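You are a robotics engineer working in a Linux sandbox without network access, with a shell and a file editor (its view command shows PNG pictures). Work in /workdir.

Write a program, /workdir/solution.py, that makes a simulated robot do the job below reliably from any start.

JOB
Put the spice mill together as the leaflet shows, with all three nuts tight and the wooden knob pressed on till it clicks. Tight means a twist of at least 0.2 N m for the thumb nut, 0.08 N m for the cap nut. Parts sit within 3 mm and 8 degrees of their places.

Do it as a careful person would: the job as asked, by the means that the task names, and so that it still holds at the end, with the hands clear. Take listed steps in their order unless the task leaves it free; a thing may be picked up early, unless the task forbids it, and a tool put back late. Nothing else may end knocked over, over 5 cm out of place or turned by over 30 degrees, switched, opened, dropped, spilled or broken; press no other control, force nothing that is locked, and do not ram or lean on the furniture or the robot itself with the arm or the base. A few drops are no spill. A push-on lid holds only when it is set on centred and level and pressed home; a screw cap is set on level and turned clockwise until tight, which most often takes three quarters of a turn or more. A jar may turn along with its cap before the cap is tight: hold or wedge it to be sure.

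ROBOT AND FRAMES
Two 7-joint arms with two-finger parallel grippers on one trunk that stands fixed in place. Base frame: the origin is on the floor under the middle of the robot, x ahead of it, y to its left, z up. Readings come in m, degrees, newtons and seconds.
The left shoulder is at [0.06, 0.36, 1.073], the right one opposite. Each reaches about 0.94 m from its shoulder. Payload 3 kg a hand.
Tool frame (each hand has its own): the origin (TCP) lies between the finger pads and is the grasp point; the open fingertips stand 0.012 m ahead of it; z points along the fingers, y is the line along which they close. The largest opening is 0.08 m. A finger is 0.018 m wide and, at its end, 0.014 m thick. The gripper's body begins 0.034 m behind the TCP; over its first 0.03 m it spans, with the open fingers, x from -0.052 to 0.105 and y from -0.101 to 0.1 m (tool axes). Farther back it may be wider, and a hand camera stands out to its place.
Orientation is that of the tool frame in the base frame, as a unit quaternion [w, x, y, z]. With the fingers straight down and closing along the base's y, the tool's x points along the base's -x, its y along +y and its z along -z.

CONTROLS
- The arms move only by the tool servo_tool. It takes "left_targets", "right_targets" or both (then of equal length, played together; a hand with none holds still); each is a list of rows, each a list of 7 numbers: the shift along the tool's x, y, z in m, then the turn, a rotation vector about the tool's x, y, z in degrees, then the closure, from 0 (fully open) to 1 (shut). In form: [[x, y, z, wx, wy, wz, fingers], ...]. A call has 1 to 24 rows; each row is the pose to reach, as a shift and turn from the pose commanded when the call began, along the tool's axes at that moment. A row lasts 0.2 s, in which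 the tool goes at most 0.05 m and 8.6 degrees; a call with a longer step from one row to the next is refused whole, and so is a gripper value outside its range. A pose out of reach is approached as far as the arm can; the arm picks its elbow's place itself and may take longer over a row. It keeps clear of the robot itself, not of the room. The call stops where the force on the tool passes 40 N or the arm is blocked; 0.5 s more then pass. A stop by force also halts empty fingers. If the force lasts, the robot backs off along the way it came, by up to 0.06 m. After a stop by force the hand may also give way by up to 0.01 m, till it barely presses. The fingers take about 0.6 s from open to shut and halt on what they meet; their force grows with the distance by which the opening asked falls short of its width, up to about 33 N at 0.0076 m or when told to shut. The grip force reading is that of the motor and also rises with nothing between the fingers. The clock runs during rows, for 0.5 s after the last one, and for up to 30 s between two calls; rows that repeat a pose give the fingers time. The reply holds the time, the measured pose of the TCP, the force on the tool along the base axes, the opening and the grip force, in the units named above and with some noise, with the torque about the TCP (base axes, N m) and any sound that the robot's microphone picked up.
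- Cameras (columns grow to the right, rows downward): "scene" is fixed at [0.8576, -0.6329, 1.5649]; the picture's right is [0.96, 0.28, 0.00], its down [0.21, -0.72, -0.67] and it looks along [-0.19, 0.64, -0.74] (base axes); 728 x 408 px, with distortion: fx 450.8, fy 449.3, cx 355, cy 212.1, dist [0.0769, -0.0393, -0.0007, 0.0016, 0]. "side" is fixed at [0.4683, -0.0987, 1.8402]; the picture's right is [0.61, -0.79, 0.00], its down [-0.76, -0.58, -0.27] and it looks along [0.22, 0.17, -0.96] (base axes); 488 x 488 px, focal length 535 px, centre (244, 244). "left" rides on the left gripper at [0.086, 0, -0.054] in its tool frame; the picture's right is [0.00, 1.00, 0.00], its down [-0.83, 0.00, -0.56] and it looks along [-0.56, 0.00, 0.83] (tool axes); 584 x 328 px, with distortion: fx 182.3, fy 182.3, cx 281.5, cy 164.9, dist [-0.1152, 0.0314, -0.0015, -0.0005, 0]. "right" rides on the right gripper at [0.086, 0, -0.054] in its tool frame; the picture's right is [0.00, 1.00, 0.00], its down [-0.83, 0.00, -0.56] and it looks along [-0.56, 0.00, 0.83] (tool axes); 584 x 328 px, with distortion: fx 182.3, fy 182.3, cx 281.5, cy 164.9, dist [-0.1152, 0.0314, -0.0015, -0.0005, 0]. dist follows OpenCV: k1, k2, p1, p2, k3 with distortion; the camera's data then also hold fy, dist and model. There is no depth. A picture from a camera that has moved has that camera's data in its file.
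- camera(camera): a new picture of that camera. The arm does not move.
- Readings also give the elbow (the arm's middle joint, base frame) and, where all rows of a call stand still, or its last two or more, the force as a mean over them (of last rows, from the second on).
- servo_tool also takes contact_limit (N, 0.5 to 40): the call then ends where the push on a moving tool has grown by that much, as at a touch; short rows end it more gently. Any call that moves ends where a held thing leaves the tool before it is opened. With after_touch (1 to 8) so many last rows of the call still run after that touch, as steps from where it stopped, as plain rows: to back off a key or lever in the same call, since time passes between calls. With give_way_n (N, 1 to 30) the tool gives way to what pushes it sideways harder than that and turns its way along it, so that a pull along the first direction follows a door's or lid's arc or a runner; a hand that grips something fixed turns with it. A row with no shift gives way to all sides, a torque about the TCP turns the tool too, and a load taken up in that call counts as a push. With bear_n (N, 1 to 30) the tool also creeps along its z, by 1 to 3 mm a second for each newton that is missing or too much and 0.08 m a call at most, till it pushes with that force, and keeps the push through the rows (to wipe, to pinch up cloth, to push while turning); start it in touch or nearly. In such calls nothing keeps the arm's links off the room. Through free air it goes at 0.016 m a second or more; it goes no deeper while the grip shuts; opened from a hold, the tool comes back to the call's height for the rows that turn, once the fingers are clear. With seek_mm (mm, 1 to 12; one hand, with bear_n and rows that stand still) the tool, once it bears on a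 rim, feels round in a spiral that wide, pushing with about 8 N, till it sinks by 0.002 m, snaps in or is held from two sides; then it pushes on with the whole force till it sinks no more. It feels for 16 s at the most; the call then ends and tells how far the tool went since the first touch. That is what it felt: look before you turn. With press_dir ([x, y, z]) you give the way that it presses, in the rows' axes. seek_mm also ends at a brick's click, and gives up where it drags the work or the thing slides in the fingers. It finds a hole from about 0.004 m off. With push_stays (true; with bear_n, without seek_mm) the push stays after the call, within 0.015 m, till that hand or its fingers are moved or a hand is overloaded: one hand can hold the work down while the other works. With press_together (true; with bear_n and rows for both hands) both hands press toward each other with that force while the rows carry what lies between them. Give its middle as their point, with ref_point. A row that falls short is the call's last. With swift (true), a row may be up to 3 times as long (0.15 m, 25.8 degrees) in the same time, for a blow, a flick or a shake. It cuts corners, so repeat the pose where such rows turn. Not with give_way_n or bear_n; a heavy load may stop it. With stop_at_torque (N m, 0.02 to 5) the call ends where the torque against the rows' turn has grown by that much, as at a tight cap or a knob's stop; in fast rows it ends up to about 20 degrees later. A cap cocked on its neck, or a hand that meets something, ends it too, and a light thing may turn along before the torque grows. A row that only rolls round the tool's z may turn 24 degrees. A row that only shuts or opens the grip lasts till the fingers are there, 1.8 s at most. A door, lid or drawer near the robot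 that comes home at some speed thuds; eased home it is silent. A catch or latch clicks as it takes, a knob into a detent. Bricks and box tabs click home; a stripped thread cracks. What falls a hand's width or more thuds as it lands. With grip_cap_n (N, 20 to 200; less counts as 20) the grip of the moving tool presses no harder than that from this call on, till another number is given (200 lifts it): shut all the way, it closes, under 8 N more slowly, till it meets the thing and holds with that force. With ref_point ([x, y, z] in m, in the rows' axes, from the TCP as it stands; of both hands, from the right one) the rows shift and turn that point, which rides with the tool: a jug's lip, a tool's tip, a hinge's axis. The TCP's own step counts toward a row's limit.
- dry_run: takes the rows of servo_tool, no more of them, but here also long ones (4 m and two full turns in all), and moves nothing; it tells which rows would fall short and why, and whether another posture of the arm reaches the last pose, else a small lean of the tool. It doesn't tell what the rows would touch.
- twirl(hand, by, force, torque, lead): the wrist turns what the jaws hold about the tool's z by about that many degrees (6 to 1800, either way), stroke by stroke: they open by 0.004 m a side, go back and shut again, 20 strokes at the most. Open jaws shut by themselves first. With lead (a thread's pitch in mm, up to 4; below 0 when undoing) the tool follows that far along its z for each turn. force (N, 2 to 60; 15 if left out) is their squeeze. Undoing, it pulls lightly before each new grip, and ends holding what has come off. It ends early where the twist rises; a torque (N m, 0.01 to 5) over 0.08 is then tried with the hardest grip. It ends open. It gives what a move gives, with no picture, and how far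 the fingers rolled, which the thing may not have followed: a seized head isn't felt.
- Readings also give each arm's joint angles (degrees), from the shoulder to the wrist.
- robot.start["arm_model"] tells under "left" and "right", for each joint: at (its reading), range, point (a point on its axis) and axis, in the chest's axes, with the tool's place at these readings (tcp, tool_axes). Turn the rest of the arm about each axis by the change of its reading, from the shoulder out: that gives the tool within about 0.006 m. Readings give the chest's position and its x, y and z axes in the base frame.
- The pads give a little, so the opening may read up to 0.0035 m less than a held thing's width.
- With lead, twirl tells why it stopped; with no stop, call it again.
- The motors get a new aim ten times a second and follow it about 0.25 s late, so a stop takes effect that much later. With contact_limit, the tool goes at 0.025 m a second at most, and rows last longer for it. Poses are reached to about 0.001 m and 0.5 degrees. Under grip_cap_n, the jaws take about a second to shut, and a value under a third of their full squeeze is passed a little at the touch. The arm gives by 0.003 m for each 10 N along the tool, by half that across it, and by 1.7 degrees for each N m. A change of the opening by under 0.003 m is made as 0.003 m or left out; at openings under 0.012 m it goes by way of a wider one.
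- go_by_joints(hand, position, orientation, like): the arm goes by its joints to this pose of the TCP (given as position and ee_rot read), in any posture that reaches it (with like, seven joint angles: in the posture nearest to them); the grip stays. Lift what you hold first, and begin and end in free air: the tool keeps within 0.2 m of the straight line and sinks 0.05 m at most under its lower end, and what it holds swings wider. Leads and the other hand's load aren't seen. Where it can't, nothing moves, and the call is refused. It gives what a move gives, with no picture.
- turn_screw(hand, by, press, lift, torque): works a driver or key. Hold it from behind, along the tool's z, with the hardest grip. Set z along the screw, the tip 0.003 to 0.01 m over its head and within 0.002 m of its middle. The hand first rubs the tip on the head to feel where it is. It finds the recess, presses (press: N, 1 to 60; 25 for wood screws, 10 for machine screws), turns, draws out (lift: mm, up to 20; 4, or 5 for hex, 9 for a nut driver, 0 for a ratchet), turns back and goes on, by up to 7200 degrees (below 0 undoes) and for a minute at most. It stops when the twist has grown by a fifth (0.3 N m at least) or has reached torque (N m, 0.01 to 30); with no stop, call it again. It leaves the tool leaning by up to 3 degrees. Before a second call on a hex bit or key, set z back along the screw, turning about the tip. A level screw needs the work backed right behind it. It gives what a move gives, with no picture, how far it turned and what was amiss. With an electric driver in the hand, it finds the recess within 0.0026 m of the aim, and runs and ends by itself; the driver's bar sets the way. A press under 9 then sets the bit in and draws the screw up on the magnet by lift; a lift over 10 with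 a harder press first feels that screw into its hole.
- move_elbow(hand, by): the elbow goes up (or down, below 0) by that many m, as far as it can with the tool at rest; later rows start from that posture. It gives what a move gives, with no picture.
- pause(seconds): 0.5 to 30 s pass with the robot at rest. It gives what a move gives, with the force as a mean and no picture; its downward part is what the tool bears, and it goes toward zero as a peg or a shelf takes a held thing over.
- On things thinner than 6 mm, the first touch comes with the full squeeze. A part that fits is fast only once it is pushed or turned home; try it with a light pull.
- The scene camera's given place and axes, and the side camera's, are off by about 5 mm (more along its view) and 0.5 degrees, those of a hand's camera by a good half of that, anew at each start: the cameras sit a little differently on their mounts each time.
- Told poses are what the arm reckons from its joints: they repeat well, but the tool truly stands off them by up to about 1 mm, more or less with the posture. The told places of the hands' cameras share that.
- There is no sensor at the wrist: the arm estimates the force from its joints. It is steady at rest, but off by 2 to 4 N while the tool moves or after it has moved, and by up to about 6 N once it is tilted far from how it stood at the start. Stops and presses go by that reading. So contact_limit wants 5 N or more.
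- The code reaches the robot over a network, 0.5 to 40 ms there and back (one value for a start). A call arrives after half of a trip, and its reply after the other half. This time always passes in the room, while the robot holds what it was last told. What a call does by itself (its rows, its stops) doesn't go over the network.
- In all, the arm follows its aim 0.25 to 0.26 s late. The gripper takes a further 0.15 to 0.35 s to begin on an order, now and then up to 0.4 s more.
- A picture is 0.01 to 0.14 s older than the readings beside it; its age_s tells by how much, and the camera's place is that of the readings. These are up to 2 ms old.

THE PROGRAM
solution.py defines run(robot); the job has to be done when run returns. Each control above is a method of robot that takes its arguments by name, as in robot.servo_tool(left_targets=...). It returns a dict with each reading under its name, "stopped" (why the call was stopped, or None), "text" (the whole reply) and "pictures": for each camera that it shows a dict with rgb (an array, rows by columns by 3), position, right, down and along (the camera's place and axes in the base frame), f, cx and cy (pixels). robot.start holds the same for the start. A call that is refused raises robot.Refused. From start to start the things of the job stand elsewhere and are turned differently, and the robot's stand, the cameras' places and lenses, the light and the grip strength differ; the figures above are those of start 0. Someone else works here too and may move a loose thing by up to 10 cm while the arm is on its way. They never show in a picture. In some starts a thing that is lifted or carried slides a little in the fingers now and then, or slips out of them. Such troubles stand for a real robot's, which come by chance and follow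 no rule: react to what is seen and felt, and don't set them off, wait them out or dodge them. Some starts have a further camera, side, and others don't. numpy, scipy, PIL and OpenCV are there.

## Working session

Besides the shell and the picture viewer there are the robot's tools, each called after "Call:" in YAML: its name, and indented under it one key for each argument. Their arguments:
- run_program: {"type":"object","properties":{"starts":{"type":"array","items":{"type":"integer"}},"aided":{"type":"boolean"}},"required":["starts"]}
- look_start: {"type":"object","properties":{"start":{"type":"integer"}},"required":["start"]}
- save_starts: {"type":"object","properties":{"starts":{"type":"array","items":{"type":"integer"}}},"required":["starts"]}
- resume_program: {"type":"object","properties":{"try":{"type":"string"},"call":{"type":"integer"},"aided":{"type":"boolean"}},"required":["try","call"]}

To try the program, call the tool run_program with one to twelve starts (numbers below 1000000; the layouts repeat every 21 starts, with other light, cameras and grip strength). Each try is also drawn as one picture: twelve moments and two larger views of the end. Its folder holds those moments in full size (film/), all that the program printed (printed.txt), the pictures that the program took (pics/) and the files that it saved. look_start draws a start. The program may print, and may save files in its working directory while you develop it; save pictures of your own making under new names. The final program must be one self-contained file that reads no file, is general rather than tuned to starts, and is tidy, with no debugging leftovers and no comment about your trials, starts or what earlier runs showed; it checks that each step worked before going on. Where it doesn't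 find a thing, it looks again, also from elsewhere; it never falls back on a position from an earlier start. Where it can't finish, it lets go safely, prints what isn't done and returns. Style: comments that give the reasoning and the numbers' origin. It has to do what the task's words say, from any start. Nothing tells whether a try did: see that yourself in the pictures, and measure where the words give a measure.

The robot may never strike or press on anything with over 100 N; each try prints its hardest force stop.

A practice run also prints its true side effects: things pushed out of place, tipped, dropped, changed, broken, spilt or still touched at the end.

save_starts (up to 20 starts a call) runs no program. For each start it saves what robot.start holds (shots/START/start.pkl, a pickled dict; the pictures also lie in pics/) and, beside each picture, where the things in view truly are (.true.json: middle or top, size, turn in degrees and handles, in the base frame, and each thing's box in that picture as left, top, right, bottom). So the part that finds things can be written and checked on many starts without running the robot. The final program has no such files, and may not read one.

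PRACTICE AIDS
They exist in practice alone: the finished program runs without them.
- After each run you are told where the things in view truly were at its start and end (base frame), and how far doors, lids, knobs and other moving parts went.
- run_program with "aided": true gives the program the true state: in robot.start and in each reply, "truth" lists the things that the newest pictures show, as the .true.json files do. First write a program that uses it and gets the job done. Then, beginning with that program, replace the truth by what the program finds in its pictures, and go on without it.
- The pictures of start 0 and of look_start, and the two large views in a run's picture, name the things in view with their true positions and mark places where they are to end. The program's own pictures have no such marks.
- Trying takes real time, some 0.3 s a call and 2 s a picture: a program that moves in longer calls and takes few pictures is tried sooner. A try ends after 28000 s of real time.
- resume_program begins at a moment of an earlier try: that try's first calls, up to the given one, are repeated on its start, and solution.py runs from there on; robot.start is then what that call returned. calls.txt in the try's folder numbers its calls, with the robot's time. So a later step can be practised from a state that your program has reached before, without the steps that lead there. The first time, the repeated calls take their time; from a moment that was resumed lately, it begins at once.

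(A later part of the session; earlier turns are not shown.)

```bash
cd /workdir; cat src/i_hands.py; cat dv.py y1.py
```

```text
class Hands(Eyes):
    """Taking parts up and setting them down."""

    keep_clear = np.zeros((0, 3))  # points where nothing may be set down

    def takes(self, part, holds, *ignoring):
        return grips(self.arms, part, part.pose, self.cloud(part, *ignoring), holds)

    def within_grasp(self, part, *ignoring):
        return bool(self.takes(part, [*part.holds, *part.spare_holds, *fallen_holds(part)], *ignoring))

    def feasible(self, options, pose):
        """The first of the plans in options, for a part at pose, that the arm's joints allow."""
        for plan in options[:40:4]:
            if all(plan.arm.posture(place @ plan.grip) is not None for place in (pose, plan.goal)):
                return plan
        return None

    def free_spots(self, part, keep_clear):
        """Places on the table where part can be set down with room round it, the best first."""
        spots = np.array([(x, y, TABLE) for x in range(630, 800, 20) for y in range(-320, 381, 20)], float)
        spots = spots[self.ground.find_simplex(spots[:, :2]) >= 0]
        size = np.linalg.norm((part.shape.high - part.shape.low)[:2 + part.tipped])
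        free = cKDTree(np.vstack([self.cloud(part), keep_clear])[:, :2]).query(spots[:, :2])[0] - size / 2
        merit = np.minimum(free, 50) - 0.05 * np.linalg.norm(spots - part.pose.p, axis=1)
        chosen = []
        for index in np.argsort(-merit):
            if free[index] > 5 and all(flat(spots[index] - spot) > 50 for spot in chosen):
                chosen.append(spots[index])
        return chosen

    def staging(self, part, keep_clear, seat, way):
        """A plan that sets part down at a free spot, if seat is given at one from which it can be brought there."""
        cloud, takes = self.cloud(part), self.takes(part, [*part.holds, *part.spare_holds])
        middle = (part.shape.low + part.shape.high) / 2 * [1, 1, 0]
        spins = sorted(range(0, part.period, 20), key=lambda spin: abs(wrap(spin, part.period)))
        for spot in self.free_spots(part, keep_clear) if takes and part.shape is not SHAFT else ():
            options = []
            for spin in spins if part.period > 90 else [0]:
                goal = Pose.upright(spot, part.pose.yaw + spin) @ Pose(-middle)
                first = plans(part, takes, goal, cloud)
                if first:
                    second = plans(part, grips(self.arms, part, goal, cloud, part.holds), seat, cloud, way) if seat else []
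                    if second or not seat:
                        options.append((first[0].cost + (second[0].cost if seat else 0), first, second, goal))
            for _, first, second, goal in sorted(options, key=lambda option: option[0])[:3]:
                plan = self.feasible(first, part.pose)
                if plan and (not seat or self.feasible(second, goal)):
                    return plan
        return None

    def righting(self, part, keep_clear):
        """A plan that turns a fallen part about the line of the pinch. The hand tilts through 82 degrees at most, so what
        lies upside down is first laid on its side, and best with its foot away from the robot."""
        turnings = []
        for ((arm, hold), costs), rest in itertools.product(self.takes(part, fallen_holds(part)).items(), part.rests):
            ups = np.array([rest.R[2] @ turn(Z, spin) * sign for spin in range(0, 360, part.period) for sign in (1, -1)[:1 + part.reversible]])
            nearness, tilt = max(((ups @ hold.tool.R @ pointing(0, tilt)[2]).max(), tilt) for tilt in range(-30, 53, 2))
            amiss = np.degrees(np.arccos(min(nearness, 1)))
            place = Pose(R=pointing(0, tilt)) @ hold.tool.inverse()
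            place = place.shifted(-place(part.shape.middle) * [1, 1, 0] - Z * place(part.shape.points)[:, 2].min())
            # Where the fingers would meet the table first, the part is let go a few millimetres over it.
            lift = max(0, 2 - headroom((place @ hold.tool).shifted(Z * TABLE), hand_boxes(hold.width)))
            stage = int(rest.lean > 12) + int(rest.lean > 135)
            if amiss < (35 if stage else 20) and lift < 9:
                turnings.append((costs[0] + 20 * stage + rest.lean / 8 + amiss / 3 + lift, stage, arm, hold, place.shifted(Z * lift)))
        cloud, spots, options = self.cloud(part), self.free_spots(part, keep_clear)[:3], []
        for cost, stage, arm, hold, place in sorted(turnings, key=lambda turning: turning[0])[:8]:
            for goal in (Pose.upright(spot, yaw) @ place for spot in spots for yaw in range(0, 360, 30)):
                inward = abs(wrap(bearing(-goal.R[:, 2]) - bearing(goal.p - arm.shoulder))) * (stage == 1)
                options.append(Plan(cost + inward / 15 + effort(arm, goal @ hold.tool, hold.width + 6, cloud), arm, hold.tool, hold.width, goal))
        return self.feasible(sorted((plan for plan in options if plan.cost < np.inf), key=lambda plan: plan.cost), part.pose)

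    def pick(self, part, plan):
        """Grasp part as plan says and lift it. False if it stands elsewhere than was thought, so that it needs a new plan."""
        arm, thought = plan.arm, part.pose
        arm.fingers(opening_for(plan.width))
        taking, placing = part.pose @ plan.grip, plan.goal @ plan.grip
        self.travel(arm, taking.shifted(Z * 48), taking, placing.shifted(Z * part.entry), placing)
        self.confirm(arm, part, 8)
        if flat(part.pose.p - thought.p) > 4 or part.pose.angle_to(thought) > 8:
            return False
        for height in (22, 0):
            if not arm.move((part.pose @ plan.grip).shifted(Z * height), step=5, contact_limit=7):
                raise Mishap(f"the fingers did not get down to the {part.name}")
            self.confirm(arm, part, 1.5)
        arm.settle(part.pose @ plan.grip)
        arm.fingers(0)
        self.note("grasped", arm, plan.width)
        if arm.empty or abs(arm.width - plan.width) > (5 if part.tipped else 2.5):
            raise Mishap(f"the fingers did not get the {part.name}")
        if not self.over_seat(part):
            part.taken_from = part.pose
        # The pads have drawn the part to their middle.
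        held = arm.pose.inverse() @ part.pose
        arm.load, arm.held, part.pose = part, held.shifted(Y * (plan.grip.inverse().p[1] - held.p[1])), None
        if not arm.move(arm.pose.shifted(Z * 25), step=5, contact_limit=10):
            raise Mishap(f"the {part.name} was held up or lost")
        return True

    def lower(self, arm, tool, beyond=2.5):
        """Go down to tool until something bears the part; returns how far over tool that was."""
        for _ in range(4):
            before = arm.pose.p[2]
            arm.move(tool.shifted(-Z * beyond), step=4, contact_limit=6)
            if arm.empty:
                raise Mishap(f"the {arm.load.name} was lost")
            # The force reading wanders by a few newtons, so a stop counts only if the hand then gets no farther.
            if arm.pose.p[2] < tool.p[2] + 1 or arm.pose.p[2] > before - 0.6:
                break
        return arm.pose.p[2] - tool.p[2]

    def release(self, arm, way=Z, by=50):
        """Open the jaws a little and draw the hand away."""
        part, arm.load = arm.load, None
        part.pose = arm.pose @ arm.held
        arm.fingers(arm.width + 6)
        if not arm.withdraw(way * by):
            raise Mishap(f"the hand caught on something as it left the {part.name}")

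    def set_down(self, arm, goal):
        """Let the held part go on the table, at goal."""
        part, tool = arm.load, goal @ arm.held.inverse()
        self.travel(arm, tool.shifted(Z * 30), tool)
        self.lower(arm, tool, 1.0)
        self.release(arm)
        part.pose = part.pose.shifted(Z * (goal.p[2] - part.pose.p[2]))

    def set_aside(self, part, keep_clear, seat=None, way=Z):
        """Move part to a free spot, away from the points of keep_clear. If it has fallen over, turn it toward upright."""
        for _ in range(4):
            tipped = part.tipped
            plan = self.staging(part, keep_clear, seat, way) or (self.righting(part, keep_clear) if tipped else None)
            self.note("plan", part, plan)
            if plan is None:
                break
            if self.pick(part, plan):
                self.set_down(plan.arm, plan.goal)
                if tipped:
                    self.examine(part, part.pose(part.shape.middle))
                else:
                    part.pose = Pose.upright(part.pose.p, part.pose.yaw)
                return
        raise Mishap(f"the {part.name} could not be moved")

    def clear_way(self, swept, *but):
        """Set aside the loose parts that stand within 4 mm of the points of swept."""
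        tree = cKDTree(swept)
        for part in self.loose(*but, self.parts["shaft"]):
            if tree.query(part.pose(part.shape.skin))[0].min() < 4:
                self.set_aside(part, swept)

    def rake(self, bar):
        """The bridge can be pinched only from the side or from above, where the arm's reach is short.
        Fingers that point outward reach farther: they go down behind it and draw it nearer."""
        out = bar.pose.R[:, 1] * np.sign(bar.pose.R[0, 1])
        fixed = self.cloud(*self.loose())
        pull = next((d for d in range(10, 150, 10) if grips(self.arms, bar, bar.pose.shifted(-out * d), fixed, bar.holds)), 140) + 10
        skin = bar.pose(BRIDGE.skin)
        self.clear_way(np.vstack([skin - out * d for d in range(0, pull + 22, 4)]), bar)
        cloud, options = self.cloud(bar), []
        for arm, tilt, along in itertools.product(self.arms, (25, 35, 45), (0, -12, 12)):
            # The fingertips' lowest corners run 2 mm over the table, and their backs meet the bar's upper edge.
            sin, cos = np.sin(np.radians(tilt)), np.cos(np.radians(tilt))
            touch = Pose(bar.pose(X * along) + out * (13 + 8 * sin / cos + 9 * cos - 12 * sin) + Z * (2 + 9 * sin + 12 * cos), pointing(bearing(out), tilt))
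            cost = max(effort(arm, touch.shifted(out * d), 60, cloud) for d in (8, -pull / 2, -pull))
            options.append((cost + tilt / 20 + abs(along) / 10, arm, bar.pose.inverse() @ touch))
        cost, arm, touch = min(options, key=lambda option: option[0])
        self.note("rake", arm, pull, cost)
        if cost == np.inf:
            raise Mishap("the bridge is out of reach")
        arm.fingers(60)
        self.travel(arm, (bar.pose @ touch).shifted(out * 8 + Z * 45))
        self.confirm(arm, bar, 8)
        touch = bar.pose @ touch
        done = arm.move(touch.shifted(out * 8), touch.shifted(-out * pull), step=5, contact_limit=10)
        bar.pose = bar.pose.shifted(out * min(0, (arm.pose.p - touch.p) @ out))
        arm.move(arm.pose.shifted(out * 4), arm.pose.shifted(out * 4 + Z * 45))
        if not done:
            raise Mishap("the bridge could not be drawn nearer")
        self.confirm(arm, bar, 8)

    def make_room(self, part):
        """Move the neighbour that keeps the hand from part, or draw part nearer."""
        neighbours = sorted(self.loose(part, self.parts["shaft"]), key=lambda other: flat(other.pose.p - part.pose.p))[:3]
        for group in (*itertools.combinations(neighbours, 1), *itertools.combinations(neighbours, 2)):
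            if self.within_grasp(part, *group):
                around = np.vstack([part.pose(part.shape.skin[::5]) + heading(way) * 45 for way in range(0, 360, 45)])
                return [self.set_aside(other, np.vstack([around, self.keep_clear])) for other in group]
        if part.shape is not BRIDGE:
            raise Mishap(f"no hand can get at the {part.name}")
        self.rake(part)

    def fetch(self, part, seat, way=Z):
        """Get part into a hand, held so that it can go to seat; returns the plan."""
        for _ in range(12):
            if part.pose is None:
                raise Mishap(f"the {part.name} was not found")
            # The shaft can't stand by itself, so if it has fallen it goes straight from the table to its seat.
            takes = self.takes(part, fallen_holds(part) if part.shape is SHAFT and part.tipped else [] if part.tipped else part.holds)
            plan = self.feasible(plans(part, takes, seat, self.cloud(part), way), part.pose)
            self.note("plan", part, plan)
            if plan:
                if self.pick(part, plan):
                    return plan
            elif self.within_grasp(part) and (part.tipped or part.shape is not SHAFT):
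                self.set_aside(part, self.keep_clear, seat, way)
            else:
                self.make_room(part)
        raise Mishap(f"the {part.name} could not be taken")

# ---------- dev harness ----------
import json, pickle, time, traceback
NAMES={'mill case':('case',(0,0,0)),'spice drawer':('drawer',(0,-28,0)),'mill shaft':('shaft',(0,0,0)),'cone burr':('cone',(0,0,0)),'ring burr':('ring',(0,0,0)),
 'brass hopper':('hopper',(0,0,0)),'iron bridge':('bridge',(0,0,0)),'bronze bush':('bush',(0,0,0)),'spacer ring':('spacer',(0,0,0)),'crank arm':('crank',(-42,0,0)),
 'thumb nut':('thumb nut',(0,0,0)),'cap nut':('cap nut',(0,0,0)),'wooden knob':('knob',(0,0,0)),'shaft holder':('holder',(0,0,0)),'mill leaflet':('leaflet',(0,0,0))}
ORDER=['drawer','shaft','cone','ring','hopper','bridge','bush','thumb nut','second thumb nut','spacer','crank','cap nut','knob']
def truth(*rs):
    T={}; seen=set()
    for r in rs:
      for t in r.get('truth') or []:
        k=(t['name'],tuple(t['centre']))
        if t['name'] in NAMES and k not in seen:
            seen.add(k); n,off=NAMES[t['name']]
            P=Pose.upright([t['centre'][0]*1000,t['centre'][1]*1000,t['foot_top_z'][0]*1000],t['yaw'])@Pose(off); P.tilt=t['tilt']; P.top=t['foot_top_z'][1]*1000; P.raw=t
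            T['second '+n if n in T and n=='thumb nut' else n]=P
    return T
def show(P): return f"{P.p.round(1)} yaw {P.yaw:.1f} lean {P.lean:.1f}"
def keep(v,name):
    pickle.dump({k:(dict(p=x.p,R=x.R) if isinstance(x,Pose) else x) for k,x in v.__dict__.items() if k not in('smooth','cache','tones')}|{'rgb':v.rgb.astype(np.uint8)},open(name+'.pkl','wb'))
def loadv(name):
    d=pickle.load(open(name if name.endswith('.pkl') else name+'.pkl','rb')); v=View.__new__(View)
    for k,x in d.items(): setattr(v,k,Pose(x['p'],x['R']) if isinstance(x,dict) else x)
    v.rgb=v.rgb.astype(np.float32); v.smooth=cv2.GaussianBlur(v.rgb,(0,0),0.6); return v
def overlay(v,items,name,s=3):
    im=cv2.resize(v.rgb.astype(np.uint8),None,fx=s,fy=s,interpolation=cv2.INTER_CUBIC)
    for sh,pose in items:
        t=Trace(v,sh,pose,3,[i for i in items if i[0] is not sh])
        if len(t.points)==0: continue
        f,w=t.peaks(1.0)
        for (a,b),k in zip((t.pixels+0.5)*s-0.5,w*(abs(f)<1)): cv2.circle(im,(int(round(a)),int(round(b))),1,(0,255,0) if k>0.2 else (255,0,255),-1)
    cv2.imwrite(name+'.png',im[...,::-1])
Arm.squeeze=property(lambda a:a.read("grasp_force")); Arm.force=property(lambda a:np.array(a.reply.get(f"{a.name}_mean force",a.read("wrist_force"))))
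def state(a):
    r=a.reply; stop=(r['stopped'] or '').split(':',1)[-1][:50]
    extra={k:v for k,v in r.items() if not k.startswith(('left_','right_','chest','stop')) and k not in('t','text','pictures','truth','arm_model') and 'allow a turn' not in k}
    return f"t={r['t']:.0f} p={a.pose.p.round(1)} F={a.force.round(1)} Mz={a.read('moment')[2]:.2f} w={a.width:.1f} g={a.squeeze} {stop} {extra or ''}"
COUNT=[0]; TRUE={}
def err(job,p,pose):
    G=min((TRUE[k] for k in TRUE if k.endswith(p.name.replace('second ',''))),key=lambda G:flat(G.p-pose.p),default=None)
    return '' if G is None else f"[err {flat(G.p-pose.p):.1f} {wrap(pose.yaw-G.yaw,p.period) if p.period>10 else 0:.0f}d tilt {G.tilt}]"
def note(self,what,*x):
    COUNT[0]+=1; n=COUNT[0]
    if what=='plan':
        p,q=x; print(f"plan {p.name} at {show(p.pose)}:",q and f"{q.arm.name} cost {q.cost:.1f} tilt {180-(p.pose@q.grip).lean:.0f}->{180-(q.goal@q.grip).lean:.0f} wind {q.arm.winding(p.pose@q.grip):.0f}->{q.arm.winding(q.goal@q.grip):.0f} goal {show(q.goal)} t={max(a.reply['t'] for a in self.arms):.0f}")
    elif what=='confirm':
        v,p,pose,q=x; print(f"  #{n} confirm {p.name} moved {(pose.p-p.pose.p)[:2].round(1)} {wrap(pose.yaw-p.pose.yaw):.1f} lean {pose.lean:.0f} q {q:.2f}"); v.meta=(p.name,pose.p,pose.R,p.pose.p,p.pose.R); keep(v,f"v{n:03d}_confirm_{p.name}")
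    elif what=='sight':
        v,a,pose,q,slid,sq=x; p0=a.pose@a.held; print(f"  #{n} sight {a.load.name} moved {(pose.p-p0.p).round(1)} {wrap(pose.yaw-p0.yaw):.1f} q {q:.2f} | slid {(slid.p-p0.p).round(1)} q {sq:.2f} w={a.width:.1f}")
        v.meta=(a.load.name,p0.p,p0.R,self.case.pose.p,self.case.pose.R); keep(v,f"v{n:03d}_sight_{a.load.name}")
    elif what=='mount':
        a,case,q=x; print('mount',a.name,a.mount.p.round(2),Rotation.from_matrix(a.mount.R).as_rotvec(degrees=True).round(2),show(case),round(q,2))
    elif what=='survey':
        for i,v in enumerate(x[0]): keep(v,f"v{n:03d}_sv{i}")
        TRUE.clear(); TRUE.update(alltruth(self.robot,'left','scene','side')); print(f"#{n} survey t={max(a.reply['t'] for a in self.arms):.0f} cpu={time.process_time():.0f}",{k:(*P.p.round().astype(int).tolist(),P.tilt) for k,P in TRUE.items() if P.tilt>5 and k!='leaflet'})
        pickle.dump({k:(P.p,P.R,P.raw) for k,P in TRUE.items()},open(f"v{n:03d}_truth.pkl",'wb'))
    elif what=='found':
        p,m,pose=x; print(f"  found {p.name} {m:.2f}",pose and show(pose)+err(self,p,pose))
    elif what=='examined':
        p,m,pose,V=x; TRUE.update(alltruth(self.robot,self.working[0].name)); print(f"  #{n} examined {p.name} {m:.2f}",pose and show(pose)+err(self,p,pose))
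        for i,v in enumerate(V): v.meta=(p.name,*((pose.p,pose.R) if pose else ())); keep(v,f"v{n:03d}_ex{i}")
    elif what=='inspect':
        v,p,pose,high,q=x; print(f"  #{n} inspect {p.name} high {high:.1f} lean {pose.lean:.0f} q {q:.2f}"); v.meta=(p.name,pose.p,pose.R); keep(v,f"v{n:03d}_inspect_{p.name}")
    elif what=='mishap':
        print('MISHAP',repr(x[0]),[state(a) for a in self.working]); 
        if not isinstance(x[0],(Mishap,self.robot.Refused)): print(traceback.format_exc())
        for a in self.working:
            keep(a.look(),f"v{n:03d}_mishap_{a.name}")
            if a.load: tell(self,a.load.name,cams=(a.name,'scene','side'))
    elif what=='done':
        print('DONE',x[0][0],f"t={max(a.reply['t'] for a in self.arms):.0f}")
        if AIDED[0]: tell(self,x[0][2].name if len(x[0])>2 else 'case',*(('shaft','cone') if 'crank' in x[0][0] and 'turn' in x[0][0] else ()),cams=('scene',))
        hook(self,x[0])
    else:
        print(' ',what,*[state(i) if isinstance(i,Arm) else i.name if isinstance(i,Part) else show(i) if isinstance(i,Pose) else np.round(i,2) if isinstance(i,(float,np.ndarray)) else i for i in x])
Bench.note=note; AIDED=[False]
def hook(job,step): pass
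def alltruth(robot,*cams):
    rs=[]
    for c in cams or ('scene','side'):
        try: rs.append(robot.camera(camera=c))
        except robot.Refused: pass
    return truth(*rs)
def tell(job,*names,cams=()):
    T=alltruth(job.robot,*cams)
    for n in names:
        for m in T:
            if m.endswith(n.replace('second ','')):
                P=T[m]; C=T.get('case',job.case.pose); print('    truth',m,P.p.round(1),'tilt',P.tilt,'| in case',(C.inverse()@P).p.round(1),round(wrap(P.yaw-C.yaw)))
    return T

import builtins
LOG=[]
def print(*a,**k):
    if not LOG: LOG.append(open('log.txt','w'))
    builtins.print(*a,file=LOG[0],flush=True)

main=run
def run(robot):
    AIDED[0]='truth' in robot.start
    try: main(robot)
    except Exception: print(traceback.format_exc())
    builtins.print(open('log.txt').read().splitlines()[-1][:300], '| mishaps', open('log.txt').read().count('MISHAP'))
```

```bash
cd /workdir; cat src/j_job.py; cat ed.py lg.sh ms.sh
```

```text
def spiral(step, rings):
    """Offsets round a point, nearest first."""
    return [heading(360 * (k + 0.5 * ring) / (6 * ring)) * step * ring for ring in range(1, rings + 1) for k in range(6 * ring)]


class Job(Hands):
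    """The steps of the leaflet."""

    def draw_case(self):
        """Nuts are turned by the upright left hand, which reaches 795 mm from its shoulder. While a stud stands farther off,
        slide the case nearer by the wall beside the drawer's slot: pulled higher up, it would tip."""
        def reach(shift):
            hovers = self.case.pose([[STUDS[0], 0, 216], [STUDS[1], 0, 216], [0, 0, 248]])
            return max(stretch(self.arms[0].shoulder, Pose(point + shift, pointing(0))) for point in hovers)

        for _ in range(3):
            if reach(0) < 714:
                return
            case, holder = self.case.pose, cKDTree(self.cloud(self.case, *self.loose()))
            plate, front, out = case(CASE.skin[CASE.skin[:, 2] < 30]), case @ Pose([0, -52, 14]), -case.R[:, 1]
            shifts = (heading(way) * by for by in range(6, 130, 3) for way in (160, 170, 150, 180, 190, 200))
            shift = next((shift for shift in shifts if reach(shift) < 709 and holder.query(plate + shift)[0].min() > 5), None)
            if shift is None:
                break
            self.clear_way(np.vstack([*(plate + shift * share for share in (0.3, 0.6, 1, 1.3)),
                                      *(front.shifted(shift * share + out * 110)(DRAWER.skin) for share in (0, 1))]))
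            # At these tilts the fingers get so far into the slot, under its upper edge.
            pinch = [Pose([x, depth - 52, 30.7], pointing(90, tilt)) for x in (-45.4, 45.4) for tilt, depth in ((55, 8), (50, 6), (45, 3))]
            cloud = self.cloud(self.case)
            _, arm, grip = min(((max(effort(arm, (case @ grip).shifted(by), 56, cloud, out) for by in (0, shift)), arm, grip)
                                for arm in self.arms for grip in pinch if gap(grip, hand_boxes(56)[8:], CASE.skin) > 4), key=lambda option: option[0])
            self.note("draw", arm, shift, _, grip)
            arm.fingers(56)
            self.travel(arm, (case @ grip).shifted(out * 45 + Z * 20), case @ grip, (case @ grip).shifted(shift + out * 45))
            self.see_case(arm.look())
            grip = self.case.pose @ grip
            if arm.move(grip.shifted(out * 30), grip, step=5, contact_limit=7):
                # The case takes about 14 N to slide, and lags by the arm's give.
                arm.fingers(0)
                arm.move(grip.shifted(shift + 5 * unit(shift)), step=3, contact_limit=35)
                arm.fingers(56)
                self.note("drawn", arm, shift, arm.pose.p - grip.p)
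                self.move_case(self.case.pose.shifted((arm.pose.p - grip.p) * [1, 1, 0] - 2 * unit(shift)))
            arm.withdraw(out * 30)
            arm.withdraw(out * 15 + Z * 20)
            self.see_case(self.overlook(arm, 60), 12)
        if reach(0) >= 714:
            raise Mishap("the case stands too far off")

    def feel_in(self, arm, goal):
        """Lower the held part to goal. Where it catches, try again a little to the side or, if it is keyed, turned."""
        part = arm.load
        tool = goal.shifted(Z * part.short) @ arm.held.inverse()
        lift = 13 if part.shape is KNOB else 2  # the crank's end springs back up
        over, lowest, trials = part.entry + 2 - part.short - lift, np.inf, [(np.zeros(3), 0)]
        for _ in range(45):
            offset, spin = trials.pop(0)
            aim = tool.turned(Z, spin, goal.p).shifted(offset)
            arm.settle(aim.shifted(Z * (over + lift)), 0.5)
            over = self.lower(arm, aim)
            self.note("insert", arm, part, over + part.short, offset, spin)
            if over < 0.6 * (part.ledge - part.short):
                return
            if over < lowest - 3:
                # The fits leave half a millimetre all round, which steps of 0.9 mm can't miss.
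                keyed = part.shape in (CONE, CRANK) and over + part.short < part.ledge + 6
                lowest, trials = over, [(offset, spin + by) for by in (10, -10, 20, -20, 30) if keyed] + [(offset + by, spin) for by in spiral(0.9, 3)]
            arm.move(arm.pose.shifted(Z * lift))
            if not trials:
                break
        raise Mishap(f"the {part.name} does not go onto its place")

    def mount(self, part):
        """Bring part down the shaft, a stud or the crank's pin to its seat."""
        if part.seated:
            return
        goal = self.case.pose @ self.seat_of(part)
        if part.shape is CRANK:
            goal = min((goal.turned(Z, spin) for spin in (0, -60, 60)), key=lambda goal: abs(wrap(goal.yaw - self.fence_bearing(goal))))
        plan = self.fetch(part, goal.shifted(Z * part.short))
        arm, spin = plan.arm, plan.goal.yaw - (self.case.pose @ self.seat_of(part)).yaw
        tool = plan.goal @ arm.held.inverse()
        self.travel(arm, tool.shifted(Z * (part.entry + 8 - part.short)), tool)
        view = self.sight(arm)
        if part.shape is KNOB:
            self.arms[0].heard = self.arms[1].heard = ""
            self.see_crank(view, 5, [(KNOB, arm.pose @ arm.held)])
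        self.feel_in(arm, (self.case.pose @ self.seat_of(part)).turned(Z, spin))
        self.release(arm)
        self.inspect(arm, part, 0.45)
        if not part.seated:
            raise Mishap(f"the {part.name} is not down on its place")
        if part.shape is CONE:
            self.parts["shaft"].pose = Pose.upright(self.parts["shaft"].pose.p, part.pose.yaw)

    def slide_in(self, drawer):
        """Slide the drawer most of the way into its slot."""
        def tool(across, out, up, tip=0):
            return self.case.pose @ drawer.seat.shifted([across, -out, up]).turned(X, tip) @ arm.held.inverse()

        if drawer.seated:
            return
        case = self.case.pose
        self.keep_clear = np.vstack([(case @ drawer.seat.shifted(-Y * out))(DRAWER.skin) for out in (120, 92, 52)])
        self.clear_way(self.keep_clear, drawer)
        arm = self.fetch(drawer, case @ drawer.seat.shifted(-Y * 14), -case.R[:, 1]).arm
        self.keep_clear = np.zeros((0, 3))
        self.travel(arm, tool(0, 90, 12), tool(0, 90, 0), tool(0, 0, 0))
        self.sight(arm)
        # The slot is hardly 1.5 mm higher than the drawer, so its far end, tipped down by a degree, rides in on the base plate.
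        for across, up in ((0, 0), (0.9, 0), (-0.9, 0), (0, -1), (0, 1), (1.8, 0), (-1.8, 0), (1, -1), (-1, -1), (1, 1), (-1, 1), (0, 2), (0, -2)):
            arm.settle(tool(across, 86, up + 0.8, -1), 0.5)
            entered = arm.move(tool(across, 72, up + 0.8, -1), step=2.5, contact_limit=6)
            self.note("slide", arm, drawer, entered, across, up)
            if arm.empty:
                raise Mishap("the drawer was lost")
            # The fingers stand 10 mm ahead of the drawer's front panel, so they let go 14 mm out.
            for _ in range(3 * entered):
                if arm.move(tool(across, 14, up + 0.2), step=4, contact_limit=7):
                    break
            self.note("slid", arm, drawer, (self.case.pose @ drawer.seat).inverse()((arm.pose @ arm.held).p))
            if flat(arm.pose.p - tool(across, 14, 0).p) < 20:
                drawer.seated = True
                return self.release(arm, -case.R[:, 1], 40)
        arm.move(tool(0, 90, 2), step=4, contact_limit=10)
        raise Mishap("the drawer does not go into its slot")

    def push_home(self, drawer):
        """Push the drawer's front panel, on both sides of its knob, until the case stops it."""
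        into, touch = self.case.pose.R[:, 1], drawer.seat @ Pose([0, -25.5, 36], pointing(90, 45))
        arm = min(self.arms, key=lambda arm: strain(arm, self.case.pose @ touch) + 5 * (arm not in self.working))
        arm.fingers(36)
        self.travel(arm, (self.case.pose @ touch).shifted(-into * 50), self.case.pose @ touch)
        self.see_case(arm.look())
        home = self.case.pose @ touch
        for _ in range(3):
            arm.move(home.shifted(into * 3), step=3, contact_limit=6)
            out = (home.p - arm.pose.p) @ into
            self.note("pushed", arm, drawer, out)
            arm.move(arm.pose.shifted(-into * 8))
            if out < 1.5:
                break
        drawer.pose = (self.case.pose @ drawer.seat).shifted(-into * max(out, 0))
        arm.withdraw(-into * 20)
        if out > 2.5:
            raise Mishap("the drawer is not home")

    def over_nut(self, nut, toward, alone=True):
        """Bring the upright left hand's open fingers round nut, with the camera toward that bearing."""
        arm = self.arms[0]
        arm.fingers(36)
        tool = Pose(nut.pose([0, 0, 17]), pointing(toward))
        (self.travel if alone else self.go)(arm, tool.shifted(Z * 43), tool)
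        self.see_case(arm.look())
        self.confirm(arm, nut, 2.5)
        tool = Pose(nut.pose([0, 0, 17]), tool.R)
        if not arm.move(tool, step=5, contact_limit=7):
            raise Mishap(f"the fingers did not get round the {nut.name}")
        arm.settle(tool, 0.4)
        return arm

    def run_down(self, arm, nut, least, stroke):
        """Turn nut down its thread, 6 turns of 1 mm, until the twist has twice in a row passed least (N m)."""
        upright, stops, begun = arm.pose.R, 0, nut.turned
        while stops < 2 or nut.turned < 1800:
            if stops > 3 or nut.turned > max(begun, 2160) + 2400:
                raise Mishap(f"the {nut.name} does not come tight")
            # A third more than least is asked, and a tenth more if the grip or the crank's hexagon won't bear that.
            # While the nut runs freely a light squeeze does, which drags the mill about less.
            arm.reply = self.robot.twirl(hand=arm.name, by=float(np.clip(2050 - nut.turned, 90, stroke)), lead=1.0,
                                         force=15 if nut.turned < 2000 else 60, torque=least * (1.35 if nut.turned < 3300 else 1.1))
            self.note("twirl", arm, nut.turned)
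            stops = stops + 1 if "torque asked" in str(arm.reply["stopped"]) else 0
            nut.turned += max(arm.reply.get("fingers rolled", 0), 10)
            nut.pose = Pose([*nut.pose.p[:2], TABLE + nut.seat.p[2] + max(6 - nut.turned / 360, 0)])
            arm.move(Pose(nut.pose([0, 0, 17]), upright), contact_limit=10)
        arm.withdraw(Z * 45)

    def tighten_thumb_nut(self, nut):
        self.run_down(self.over_nut(nut, bearing(nut.pose.p - self.arms[0].shoulder) + 130), nut, 0.2, 900)

    def fence_bearing(self, crank):
        """The way in which a crank at that pose should point for the right hand to get at its end."""
        return bearing(self.arms[1].shoulder - crank.p) + 50

    def tighten_cap_nut(self, cap):
        """The shaft would turn along with the cap nut, so the right hand has the crank's end between its fingers.
        It comes from the side and low: until the cap nut is down, that end hangs by up to 19 mm."""
        right, crank = self.arms[1], self.parts["crank"]
        right.fingers(70)
        self.see_crank(self.see_case(self.overlook(right, crank.seat.p[2])), 20)
        easy = self.fence_bearing(crank.pose)
        fence = Pose.upright(crank.pose([85, 0, -2]), easy + np.clip(wrap(crank.pose.yaw - easy), -16, 16)) @ Pose(X * 5, pointing(0, -55))
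        out = heading(fence.yaw)
        self.travel(right, fence.shifted(out * 25 + Z * 40), fence)
        if not right.move(fence, step=5, contact_limit=7):
            raise Mishap("the fingers did not get round the crank")
        right.fingers(26)
        self.note("fenced", right)
        self.working = list(self.arms)
        # Strokes of a quarter turn keep the two hands' cameras apart.
        self.run_down(self.over_nut(cap, fence.yaw + 225, alone=False), cap, 0.08, 90)
        right.fingers(50)
        right.withdraw(out * 40)

    def aim(self, crank):
        """Carry the crank's end, by its pin or its knob, round until it points along the bridge, as on the leaflet."""
        def grasped(hold, by=0.0):
            return crank.pose.turned(Z, by) @ hold.tool

        knob = self.parts["knob"]
        self.see_crank(self.see_case(self.overlook(self.working[0], crank.seat.p[2])), 20)
        by, cloud = wrap(self.case.pose.yaw - crank.pose.yaw), self.cloud(crank, knob)
        width, height = (25.8, 41) if knob.seated else (5.9, 27)
        holds = [hold for toward in ALL_ROUND for hold in pinches(width, (85, 0, height), (35, 25), [0], toward)]
        cost, arm, hold = min(((hold.cost + max(effort(arm, grasped(hold, angle), width + 16, cloud) for angle in (0, by / 2, by)), arm, hold)
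                               for arm in self.arms for hold in holds), key=lambda option: option[0])
        self.note("aim", arm, by, cost)
        if cost == np.inf:
            raise Mishap("no hand can get at the crank")
        for tolerance in (1.3, 1.3, 2, 4):  # 1.3 degrees are 2 mm at the knob
            arm.fingers(width + 16)
            self.travel(arm, grasped(hold).shifted(Z * 35), grasped(hold), grasped(hold, by))
            self.see_crank(self.see_case(arm.look()), 5)
            by = wrap(self.case.pose.yaw - crank.pose.yaw)
            self.note("aim", by)
            if abs(by) < tolerance:
                return
            if not arm.move(grasped(hold), step=5, contact_limit=7):
                raise Mishap("the fingers did not get round the crank's end")
            arm.fingers(0)
            # The shaft lags by the 10 degrees of slack in the crank's hexagon; going past the mark and back lines it up too.
            stops = [0, by - 10, by + 10, by] if abs(by) > 6 else [0, by]
            arm.play([grasped(hold, angle) for a, b in zip(stops, stops[1:]) for angle in np.linspace(a, b, int(abs(b - a) / 3) + 2)[1:]], contact_limit=15)
            arm.settle(grasped(hold, by), 0.4)
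            self.turn_crank(crank.pose.turned(Z, wrap(arm.winding(arm.pose) - arm.winding(grasped(hold)))))
            self.note("aimed", arm)
            arm.fingers(width + 16)
            arm.withdraw(Z * 35)
        raise Mishap("the crank does not stay where it is turned")

    def press(self, knob):
        """Press on the knob's top with the shut fingertips until it clicks; in a grip it would slide first."""
        crank, arm = self.parts["crank"], self.arms[1]
        arm.fingers(0)
        self.see_crank(self.see_case(self.overlook(arm, knob.seat.p[2])), 20)
        # The tilted fingertips' lowest edge lies along the crank, because the knob's top leans out by 6 mm as the crank gives.
        R, outward = pointing(crank.pose.yaw + 90, 25), crank.pose.R[:, 0]
        touch = Pose(knob.pose([0, 0, 38]) - R @ [-9, 0, 12], R)
        self.travel(arm, touch.shifted(Z * 15), touch)
        arm.move(touch.shifted(Z * 2), step=5, contact_limit=7)
        way = [touch.shifted(outward * min(depth / 2, 6) - Z * depth) for depth in range(0, 34, 2)]
        for force in (22, 30, 34):
            if not any("snap" in each.heard for each in self.arms):
                arm.play(way, contact_limit=force)
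                self.note("press", arm, arm.pose.p - touch.p)
                arm.move(way[6], touch.shifted(Z * 2), step=3)
        arm.withdraw(Z * 30)
        if not any("snap" in each.heard for each in self.arms):
            raise Mishap("the knob did not click")

    def let_go(self):
        """Put back what is held, take note of what was lost, and lift the open hands."""
        for arm in list(self.working):
            arm.reply = self.robot.pause(seconds=0.5)
            part = arm.load
            if part and not arm.empty:
                if part.shape is SHAFT and part.taken_from.lean < 12:
                    self.travel(arm, part.taken_from.shifted(Z * 28) @ arm.held.inverse())
                    self.feel_in(arm, part.taken_from)
                    self.release(arm)
                else:
                    self.set_down(arm, part.taken_from)
                part.astray = True
                continue
            if part:
                arm.load, part.pose, part.astray = None, arm.pose @ arm.held, True
                if not self.over_seat(part):
                    part.pose = None
            arm.fingers(arm.width + 8)
            if arm.pose.p[2] < 1000:
                arm.withdraw(Z * 45)

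    def attempt(self, step, *things):
        """Do a step. After a mishap, look the table over anew and try again."""
        for self.setbacks in range(8):
            try:
                if self.setbacks:
                    self.let_go()
                if self.setbacks or self.ground is None:
                    self.survey()
                step(*things)
                return True
            except (Mishap, self.robot.Refused, ValueError) as mishap:
                self.note("mishap", mishap)
                print(f"setback: {mishap}")
        return False

    def steps(self):
        """What is to be done, in the leaflet's order: a description, a method and its arguments."""
        part = self.parts
        yield "bring the case within reach", self.draw_case
        yield "slide the drawer in", self.slide_in, part["drawer"]
        yield "push the drawer home", self.push_home, part["drawer"]
        for name in ("shaft", "cone", "ring", "hopper", "bridge", "bush", "thumb nut", "second thumb nut"):
            yield f"mount the {name}", self.mount, part[name]
        for name in ("second thumb nut", "thumb nut"):
            yield f"tighten the {name}", self.tighten_thumb_nut, part[name]
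        for name in ("spacer", "crank", "cap nut"):
            yield f"mount the {name}", self.mount, part[name]
        yield "tighten the cap nut", self.tighten_cap_nut, part["cap nut"]
        yield "turn the crank along the bridge", self.aim, part["crank"]
        yield "set the knob on", self.mount, part["knob"]
        yield "press the knob home", self.press, part["knob"]
        yield "check the crank's turn", self.aim, part["crank"]

    def finish(self):
        """Leave with empty hands, clear of the table."""
        for _ in range(3):
            try:
                self.let_go()
                return [self.park(arm) for arm in list(self.working)]
            except (Mishap, self.robot.Refused) as mishap:
                print(f"setback: {mishap}")


def run(robot):
    job = Job(robot)
    steps = list(job.steps())
    while steps and job.attempt(*steps[0][1:]):
        job.note("done", steps[0])
        steps.pop(0)
    job.finish()
    print("not done: " + "; ".join(step[0] for step in steps) if steps else "the spice mill is put together")
def sub(f,a,b,cnt=1):
    f='src/'+f if not f.startswith(('dv','y','src')) else f
    s=open(f).read(); assert a in s,(f,a); open(f,'w').write(s.replace(a,b,cnt))
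def between(f,a,b,new):
    f='src/'+f if not f.startswith(('dv','y','src')) else f
    s=open(f).read(); i=s.index(a); j=s.index(b,i+1) if b else len(s); open(f,'w').write(s[:i]+new+s[j:])
#!/bin/bash
# compact log: lg.sh run [from-pattern]
sed -n "/${2:-.}/,\$p" runs/$1/log.txt | grep -v "^  case \|^setback\|^DONE\|unwound" | sed 's/the force on the tool changed by as much as was a/touch/; s/ Mz=[-0-9.]*//; s/ F=\[[^]]*\]//; s/  */ /g' | cut -c1-${3:-170}
#!/bin/bash
# ms.sh run [before] [after] [width]: the mishaps with context
./lg.sh $1 . ${4:-210} | grep -v "twirl\|confirm.*q 0.[6-9]\|found.*err [0-3]\.[0-9] \|^ *[~^]\|^ unwind" | sed 's/Mishap//; s/ yaw \([-0-9.]*\) lean 0.0/ y\1/g; s/; the commanded pose//' | grep -B${2:-4} -A${3:-4} "MISHAP"
```

```bash
cd /workdir; ls runs | tail -12; grep -h "confirm shaft" runs/03[13]_*/log.txt | awk '{print $NF}' | sort | tr '\n' ' '; echo; ./lg.sh 033_start28 "DONE mount the cap" 230 | head -20; cat t4.py; cat t3.py
```

```text
031_start2
031_start4
031_start9
032_start4
033_start21
033_start24
033_start27
033_start28
033_start34
033_start37
033_start40
033_start41
0.47 0.57 0.59 0.60 0.62 0.62 0.63 0.63 0.64 0.65 0.66 0.67 0.68 0.68 0.68 0.68 0.69 0.69 0.69 0.70 0.70 0.70 0.71 0.71 0.72 0.73 0.73 0.73 0.73 0.74 0.75 0.76 0.76 0.77 0.79 0.80 0.80 0.80 0.81 0.82 0.82 
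 truth cap nut [790. 92. 928.] tilt 0 | in case [ 1. 1. 188.] -1
 #253 confirm crank moved [ 2.4 -3.9] 4.0 lean 15 q 0.82
 unwind t=1284 p=[673.6 46.4 980.2] w=69.8 g=0.1 [37.0, 28.6, -9.5, 106.1, -59.2, 2.1, -112.7]
MISHAP Mishap('the right arm fell short') ["t=1291 p=[827.5 -21.6 958.7] w=69.8 g=0.1 {'right hand out of reach, approached as far as the arm can': 'row 6 (row 6: the arm is stretched; short by 0.011 m and 0.0 degrees)'}"]
#257 survey t=1329 cpu=87 {'crank': (790, 92, 895, 12)}
 found case 0.77 [789.9 94. 740. ] yaw -91.3 lean 0.0[err 1.3 -0d tilt 0]
 found holder 0.91 [811.3 233.2 740. ] yaw 25.9 lean 0.0[err 1.2 -0d tilt 0]
 found knob 0.83 [ 677.4 -219.5 740. ] yaw 0.0 lean 0.0[err 0.7 0d tilt 0]
 #262 confirm crank moved [ 0.5 -1. ] -0.2 lean 15 q 0.83
 unwind t=1340 p=[667. 78. 977.4] w=69.8 g=0.0 [11.3, 33.6, 29.8, 99.0, -82.6, 33.0, -89.2]
MISHAP Mishap('the right arm fell short') ["t=1349 p=[826.5 -21.5 960.6] w=69.8 g=0.2 {'right hand out of reach, approached as far as the arm can': 'row 6 (row 6: the arm is stretched; short by 0.012 m and 0.0 degrees)'}"]
#266 survey t=1386 cpu=90 {'crank': (790, 92, 895, 12)}
 found case 0.77 [789.7 93.5 740. ] yaw -91.3 lean 0.0[err 0.8 -0d tilt 0]
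 found holder 0.92 [811.1 233.3 740. ] yaw 25.7 lean 0.0[err 1.3 -0d tilt 0]
 found knob 0.81 [ 677. -219.4 740. ] yaw 0.0 lean 0.0[err 0.4 0d tilt 0]
 #271 confirm crank moved [ 0.2 -0.3] -5.4 lean 6 q 0.58
 fenced t=1410 p=[820.2 1.5 909.9] w=26.3 g=0.1 
 #274 confirm cap nut moved [ 1.7 -1.4] 0.0 lean 0 q 0.92
 twirl t=1428 p=[790.8 92.5 944.7] w=41.3 g=0.1 {'fingers rolled': 90.0, 'strokes': 2} 0.0
 twirl t=1440 p=[790.6 92.6 944.6] w=41.3 g=0.0 {'fingers rolled': 90.0, 'strokes': 2} 90.0
__name__='x'; exec(open('t3.py').read())
rng=np.random.default_rng(int(sys.argv[1]))
for n in sys.argv[2:]:
  for ri in range(len(make_parts()[n].rests)):
    for rep in range(2):
      s=int(rng.integers(21)); job,T=mkjob(s); out=[]; fake(job,out); t0=time.time(); p=job.parts[n]; rest=p.rests[ri]
      if rest.lean<1: continue
      for m in ORDER[:ORDER.index(n)]: q=job.parts[m]; q.pose=job.case.pose@job.seat_of(q); q.seated=True
      tree=cKDTree(job.cloud(p)[:,:2])
      while True:
        P=Pose.upright([rng.uniform(600,880),rng.uniform(-300,380),TABLE],rng.uniform(0,360))@rest
        if tree.query(P(p.shape.skin)[:,:2])[0].min()>5 and flat(P.p-job.case.pose.p)>70: break
      p.pose=P; goal=job.case.pose@job.seat_of(p)
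      try: plan=job.fetch(p,goal.shifted(Z*p.short)) if n!='drawer' else job.fetch(p,job.case.pose@p.seat.shifted(-Y*14),-job.case.pose.R[:,1]); out.append(f'ok {plan.cost:.0f} tilt {180-(plan.goal@plan.grip).lean:.0f}')
      except Mishap as e: out.append(f'!!!{e}')
      print(s,n,f'lean {rest.lean:.0f} at {P.p[:2].round()} foot {bearing(-P.R[:,2]):.0f} {time.time()-t0:.0f}s',' '.join(out),flush=True)
# offline: is there a plan for each part in each layout?
exec(open('lib.py').read()); exec(open('dv.py').read()); del print
import types,glob,sys
def mkjob(s):
    d=pickle.load(open(f'shots/{s}/start.pkl','rb')); rb=types.SimpleNamespace(start=d); job=Job(rb)
    T=truth(*[{'truth':(lambda j:j if isinstance(j,list) else j.get('things') or j.get('truth'))(json.load(open(f)))} for f in glob.glob(f'shots/{s}/pics/*.true.json')])
    for n,p in job.parts.items():
        if n in T: p.pose=Pose.upright([*T[n].p[:2],TABLE+7*(n=='shaft')],T[n].yaw)
    job.parts['leaflet'].pose=T.get('leaflet',Pose.upright([1008,40,740],-87))@Pose([0,-96.5,0],turn(X,-30)); job.parts['leaflet'].pose.p[2]=TABLE
    if job.parts['holder'].pose is None and 'shaft' in T: job.parts['holder'].pose=Pose.upright([*T['shaft'].p[:2],TABLE],T['shaft'].yaw)
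    job.ground=Delaunay(job.cloud(job.parts['leaflet'])[::20,:2]); job.note=lambda *a:None
    return job,T
def fake(job,out):
    def pick(part,plan): plan.arm.load=part; plan.arm.held=plan.grip.inverse(); job.last=plan; part.taken_from=part.pose; part.pose=None; return True
    def set_down(arm,goal): p=arm.load; p.pose=goal; arm.load=None; out.append(f'({p.name} aside {job.last.cost:.0f} lean {goal.lean:.0f})')
    def rake(bar): bar.pose=bar.pose.shifted(-X*50); out.append('(rake)')
    def examine(part,near):
        P=part.pose; best=max(((rest,k) for rest in part.rests for k in range(0,360,part.period)),key=lambda o:max((o[0].R[2]@turn(Z,o[1])*s)@P.R[2] for s in (1,-1)[:1+part.reversible]))[0]
        yaw=P.yaw if best.lean<5 else bearing(P.R[:,2])-bearing(best.R[:,2]) if best.lean<175 else 0
        part.pose=Pose.upright([*near[:2],TABLE],yaw)@best
    job.pick,job.set_down,job.rake,job.examine=pick,set_down,rake,examine
if __name__=='__main__':
  for s in map(int,sys.argv[1:]):
    job,T=mkjob(s); out=[]; fake(job,out); t0=time.time()
    if s in (4,5,7,10,11,13,15,16,18,19): job.case.pose=job.case.pose.shifted([-20,5,0])
    for n in ORDER:
        p=job.parts[n]
        if p.pose is None: out.append(n+' unseen'); continue
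        goal=job.case.pose@job.seat_of(p)
        try: plan=job.fetch(p,goal.shifted(Z*p.short)) if n!='drawer' else job.fetch(p,job.case.pose@p.seat.shifted(-Y*14),-job.case.pose.R[:,1])
        except Mishap as e: out.append(f'!!!{e}'); p.pose=goal; p.seated=True; continue
        plan.arm.load=None; p.pose=goal; p.seated=True
        if plan.cost>9: out.append(f'{n} {plan.cost:.0f}')
    print(s,f'{time.time()-t0:.0f}s',' '.join(out),flush=True)
```

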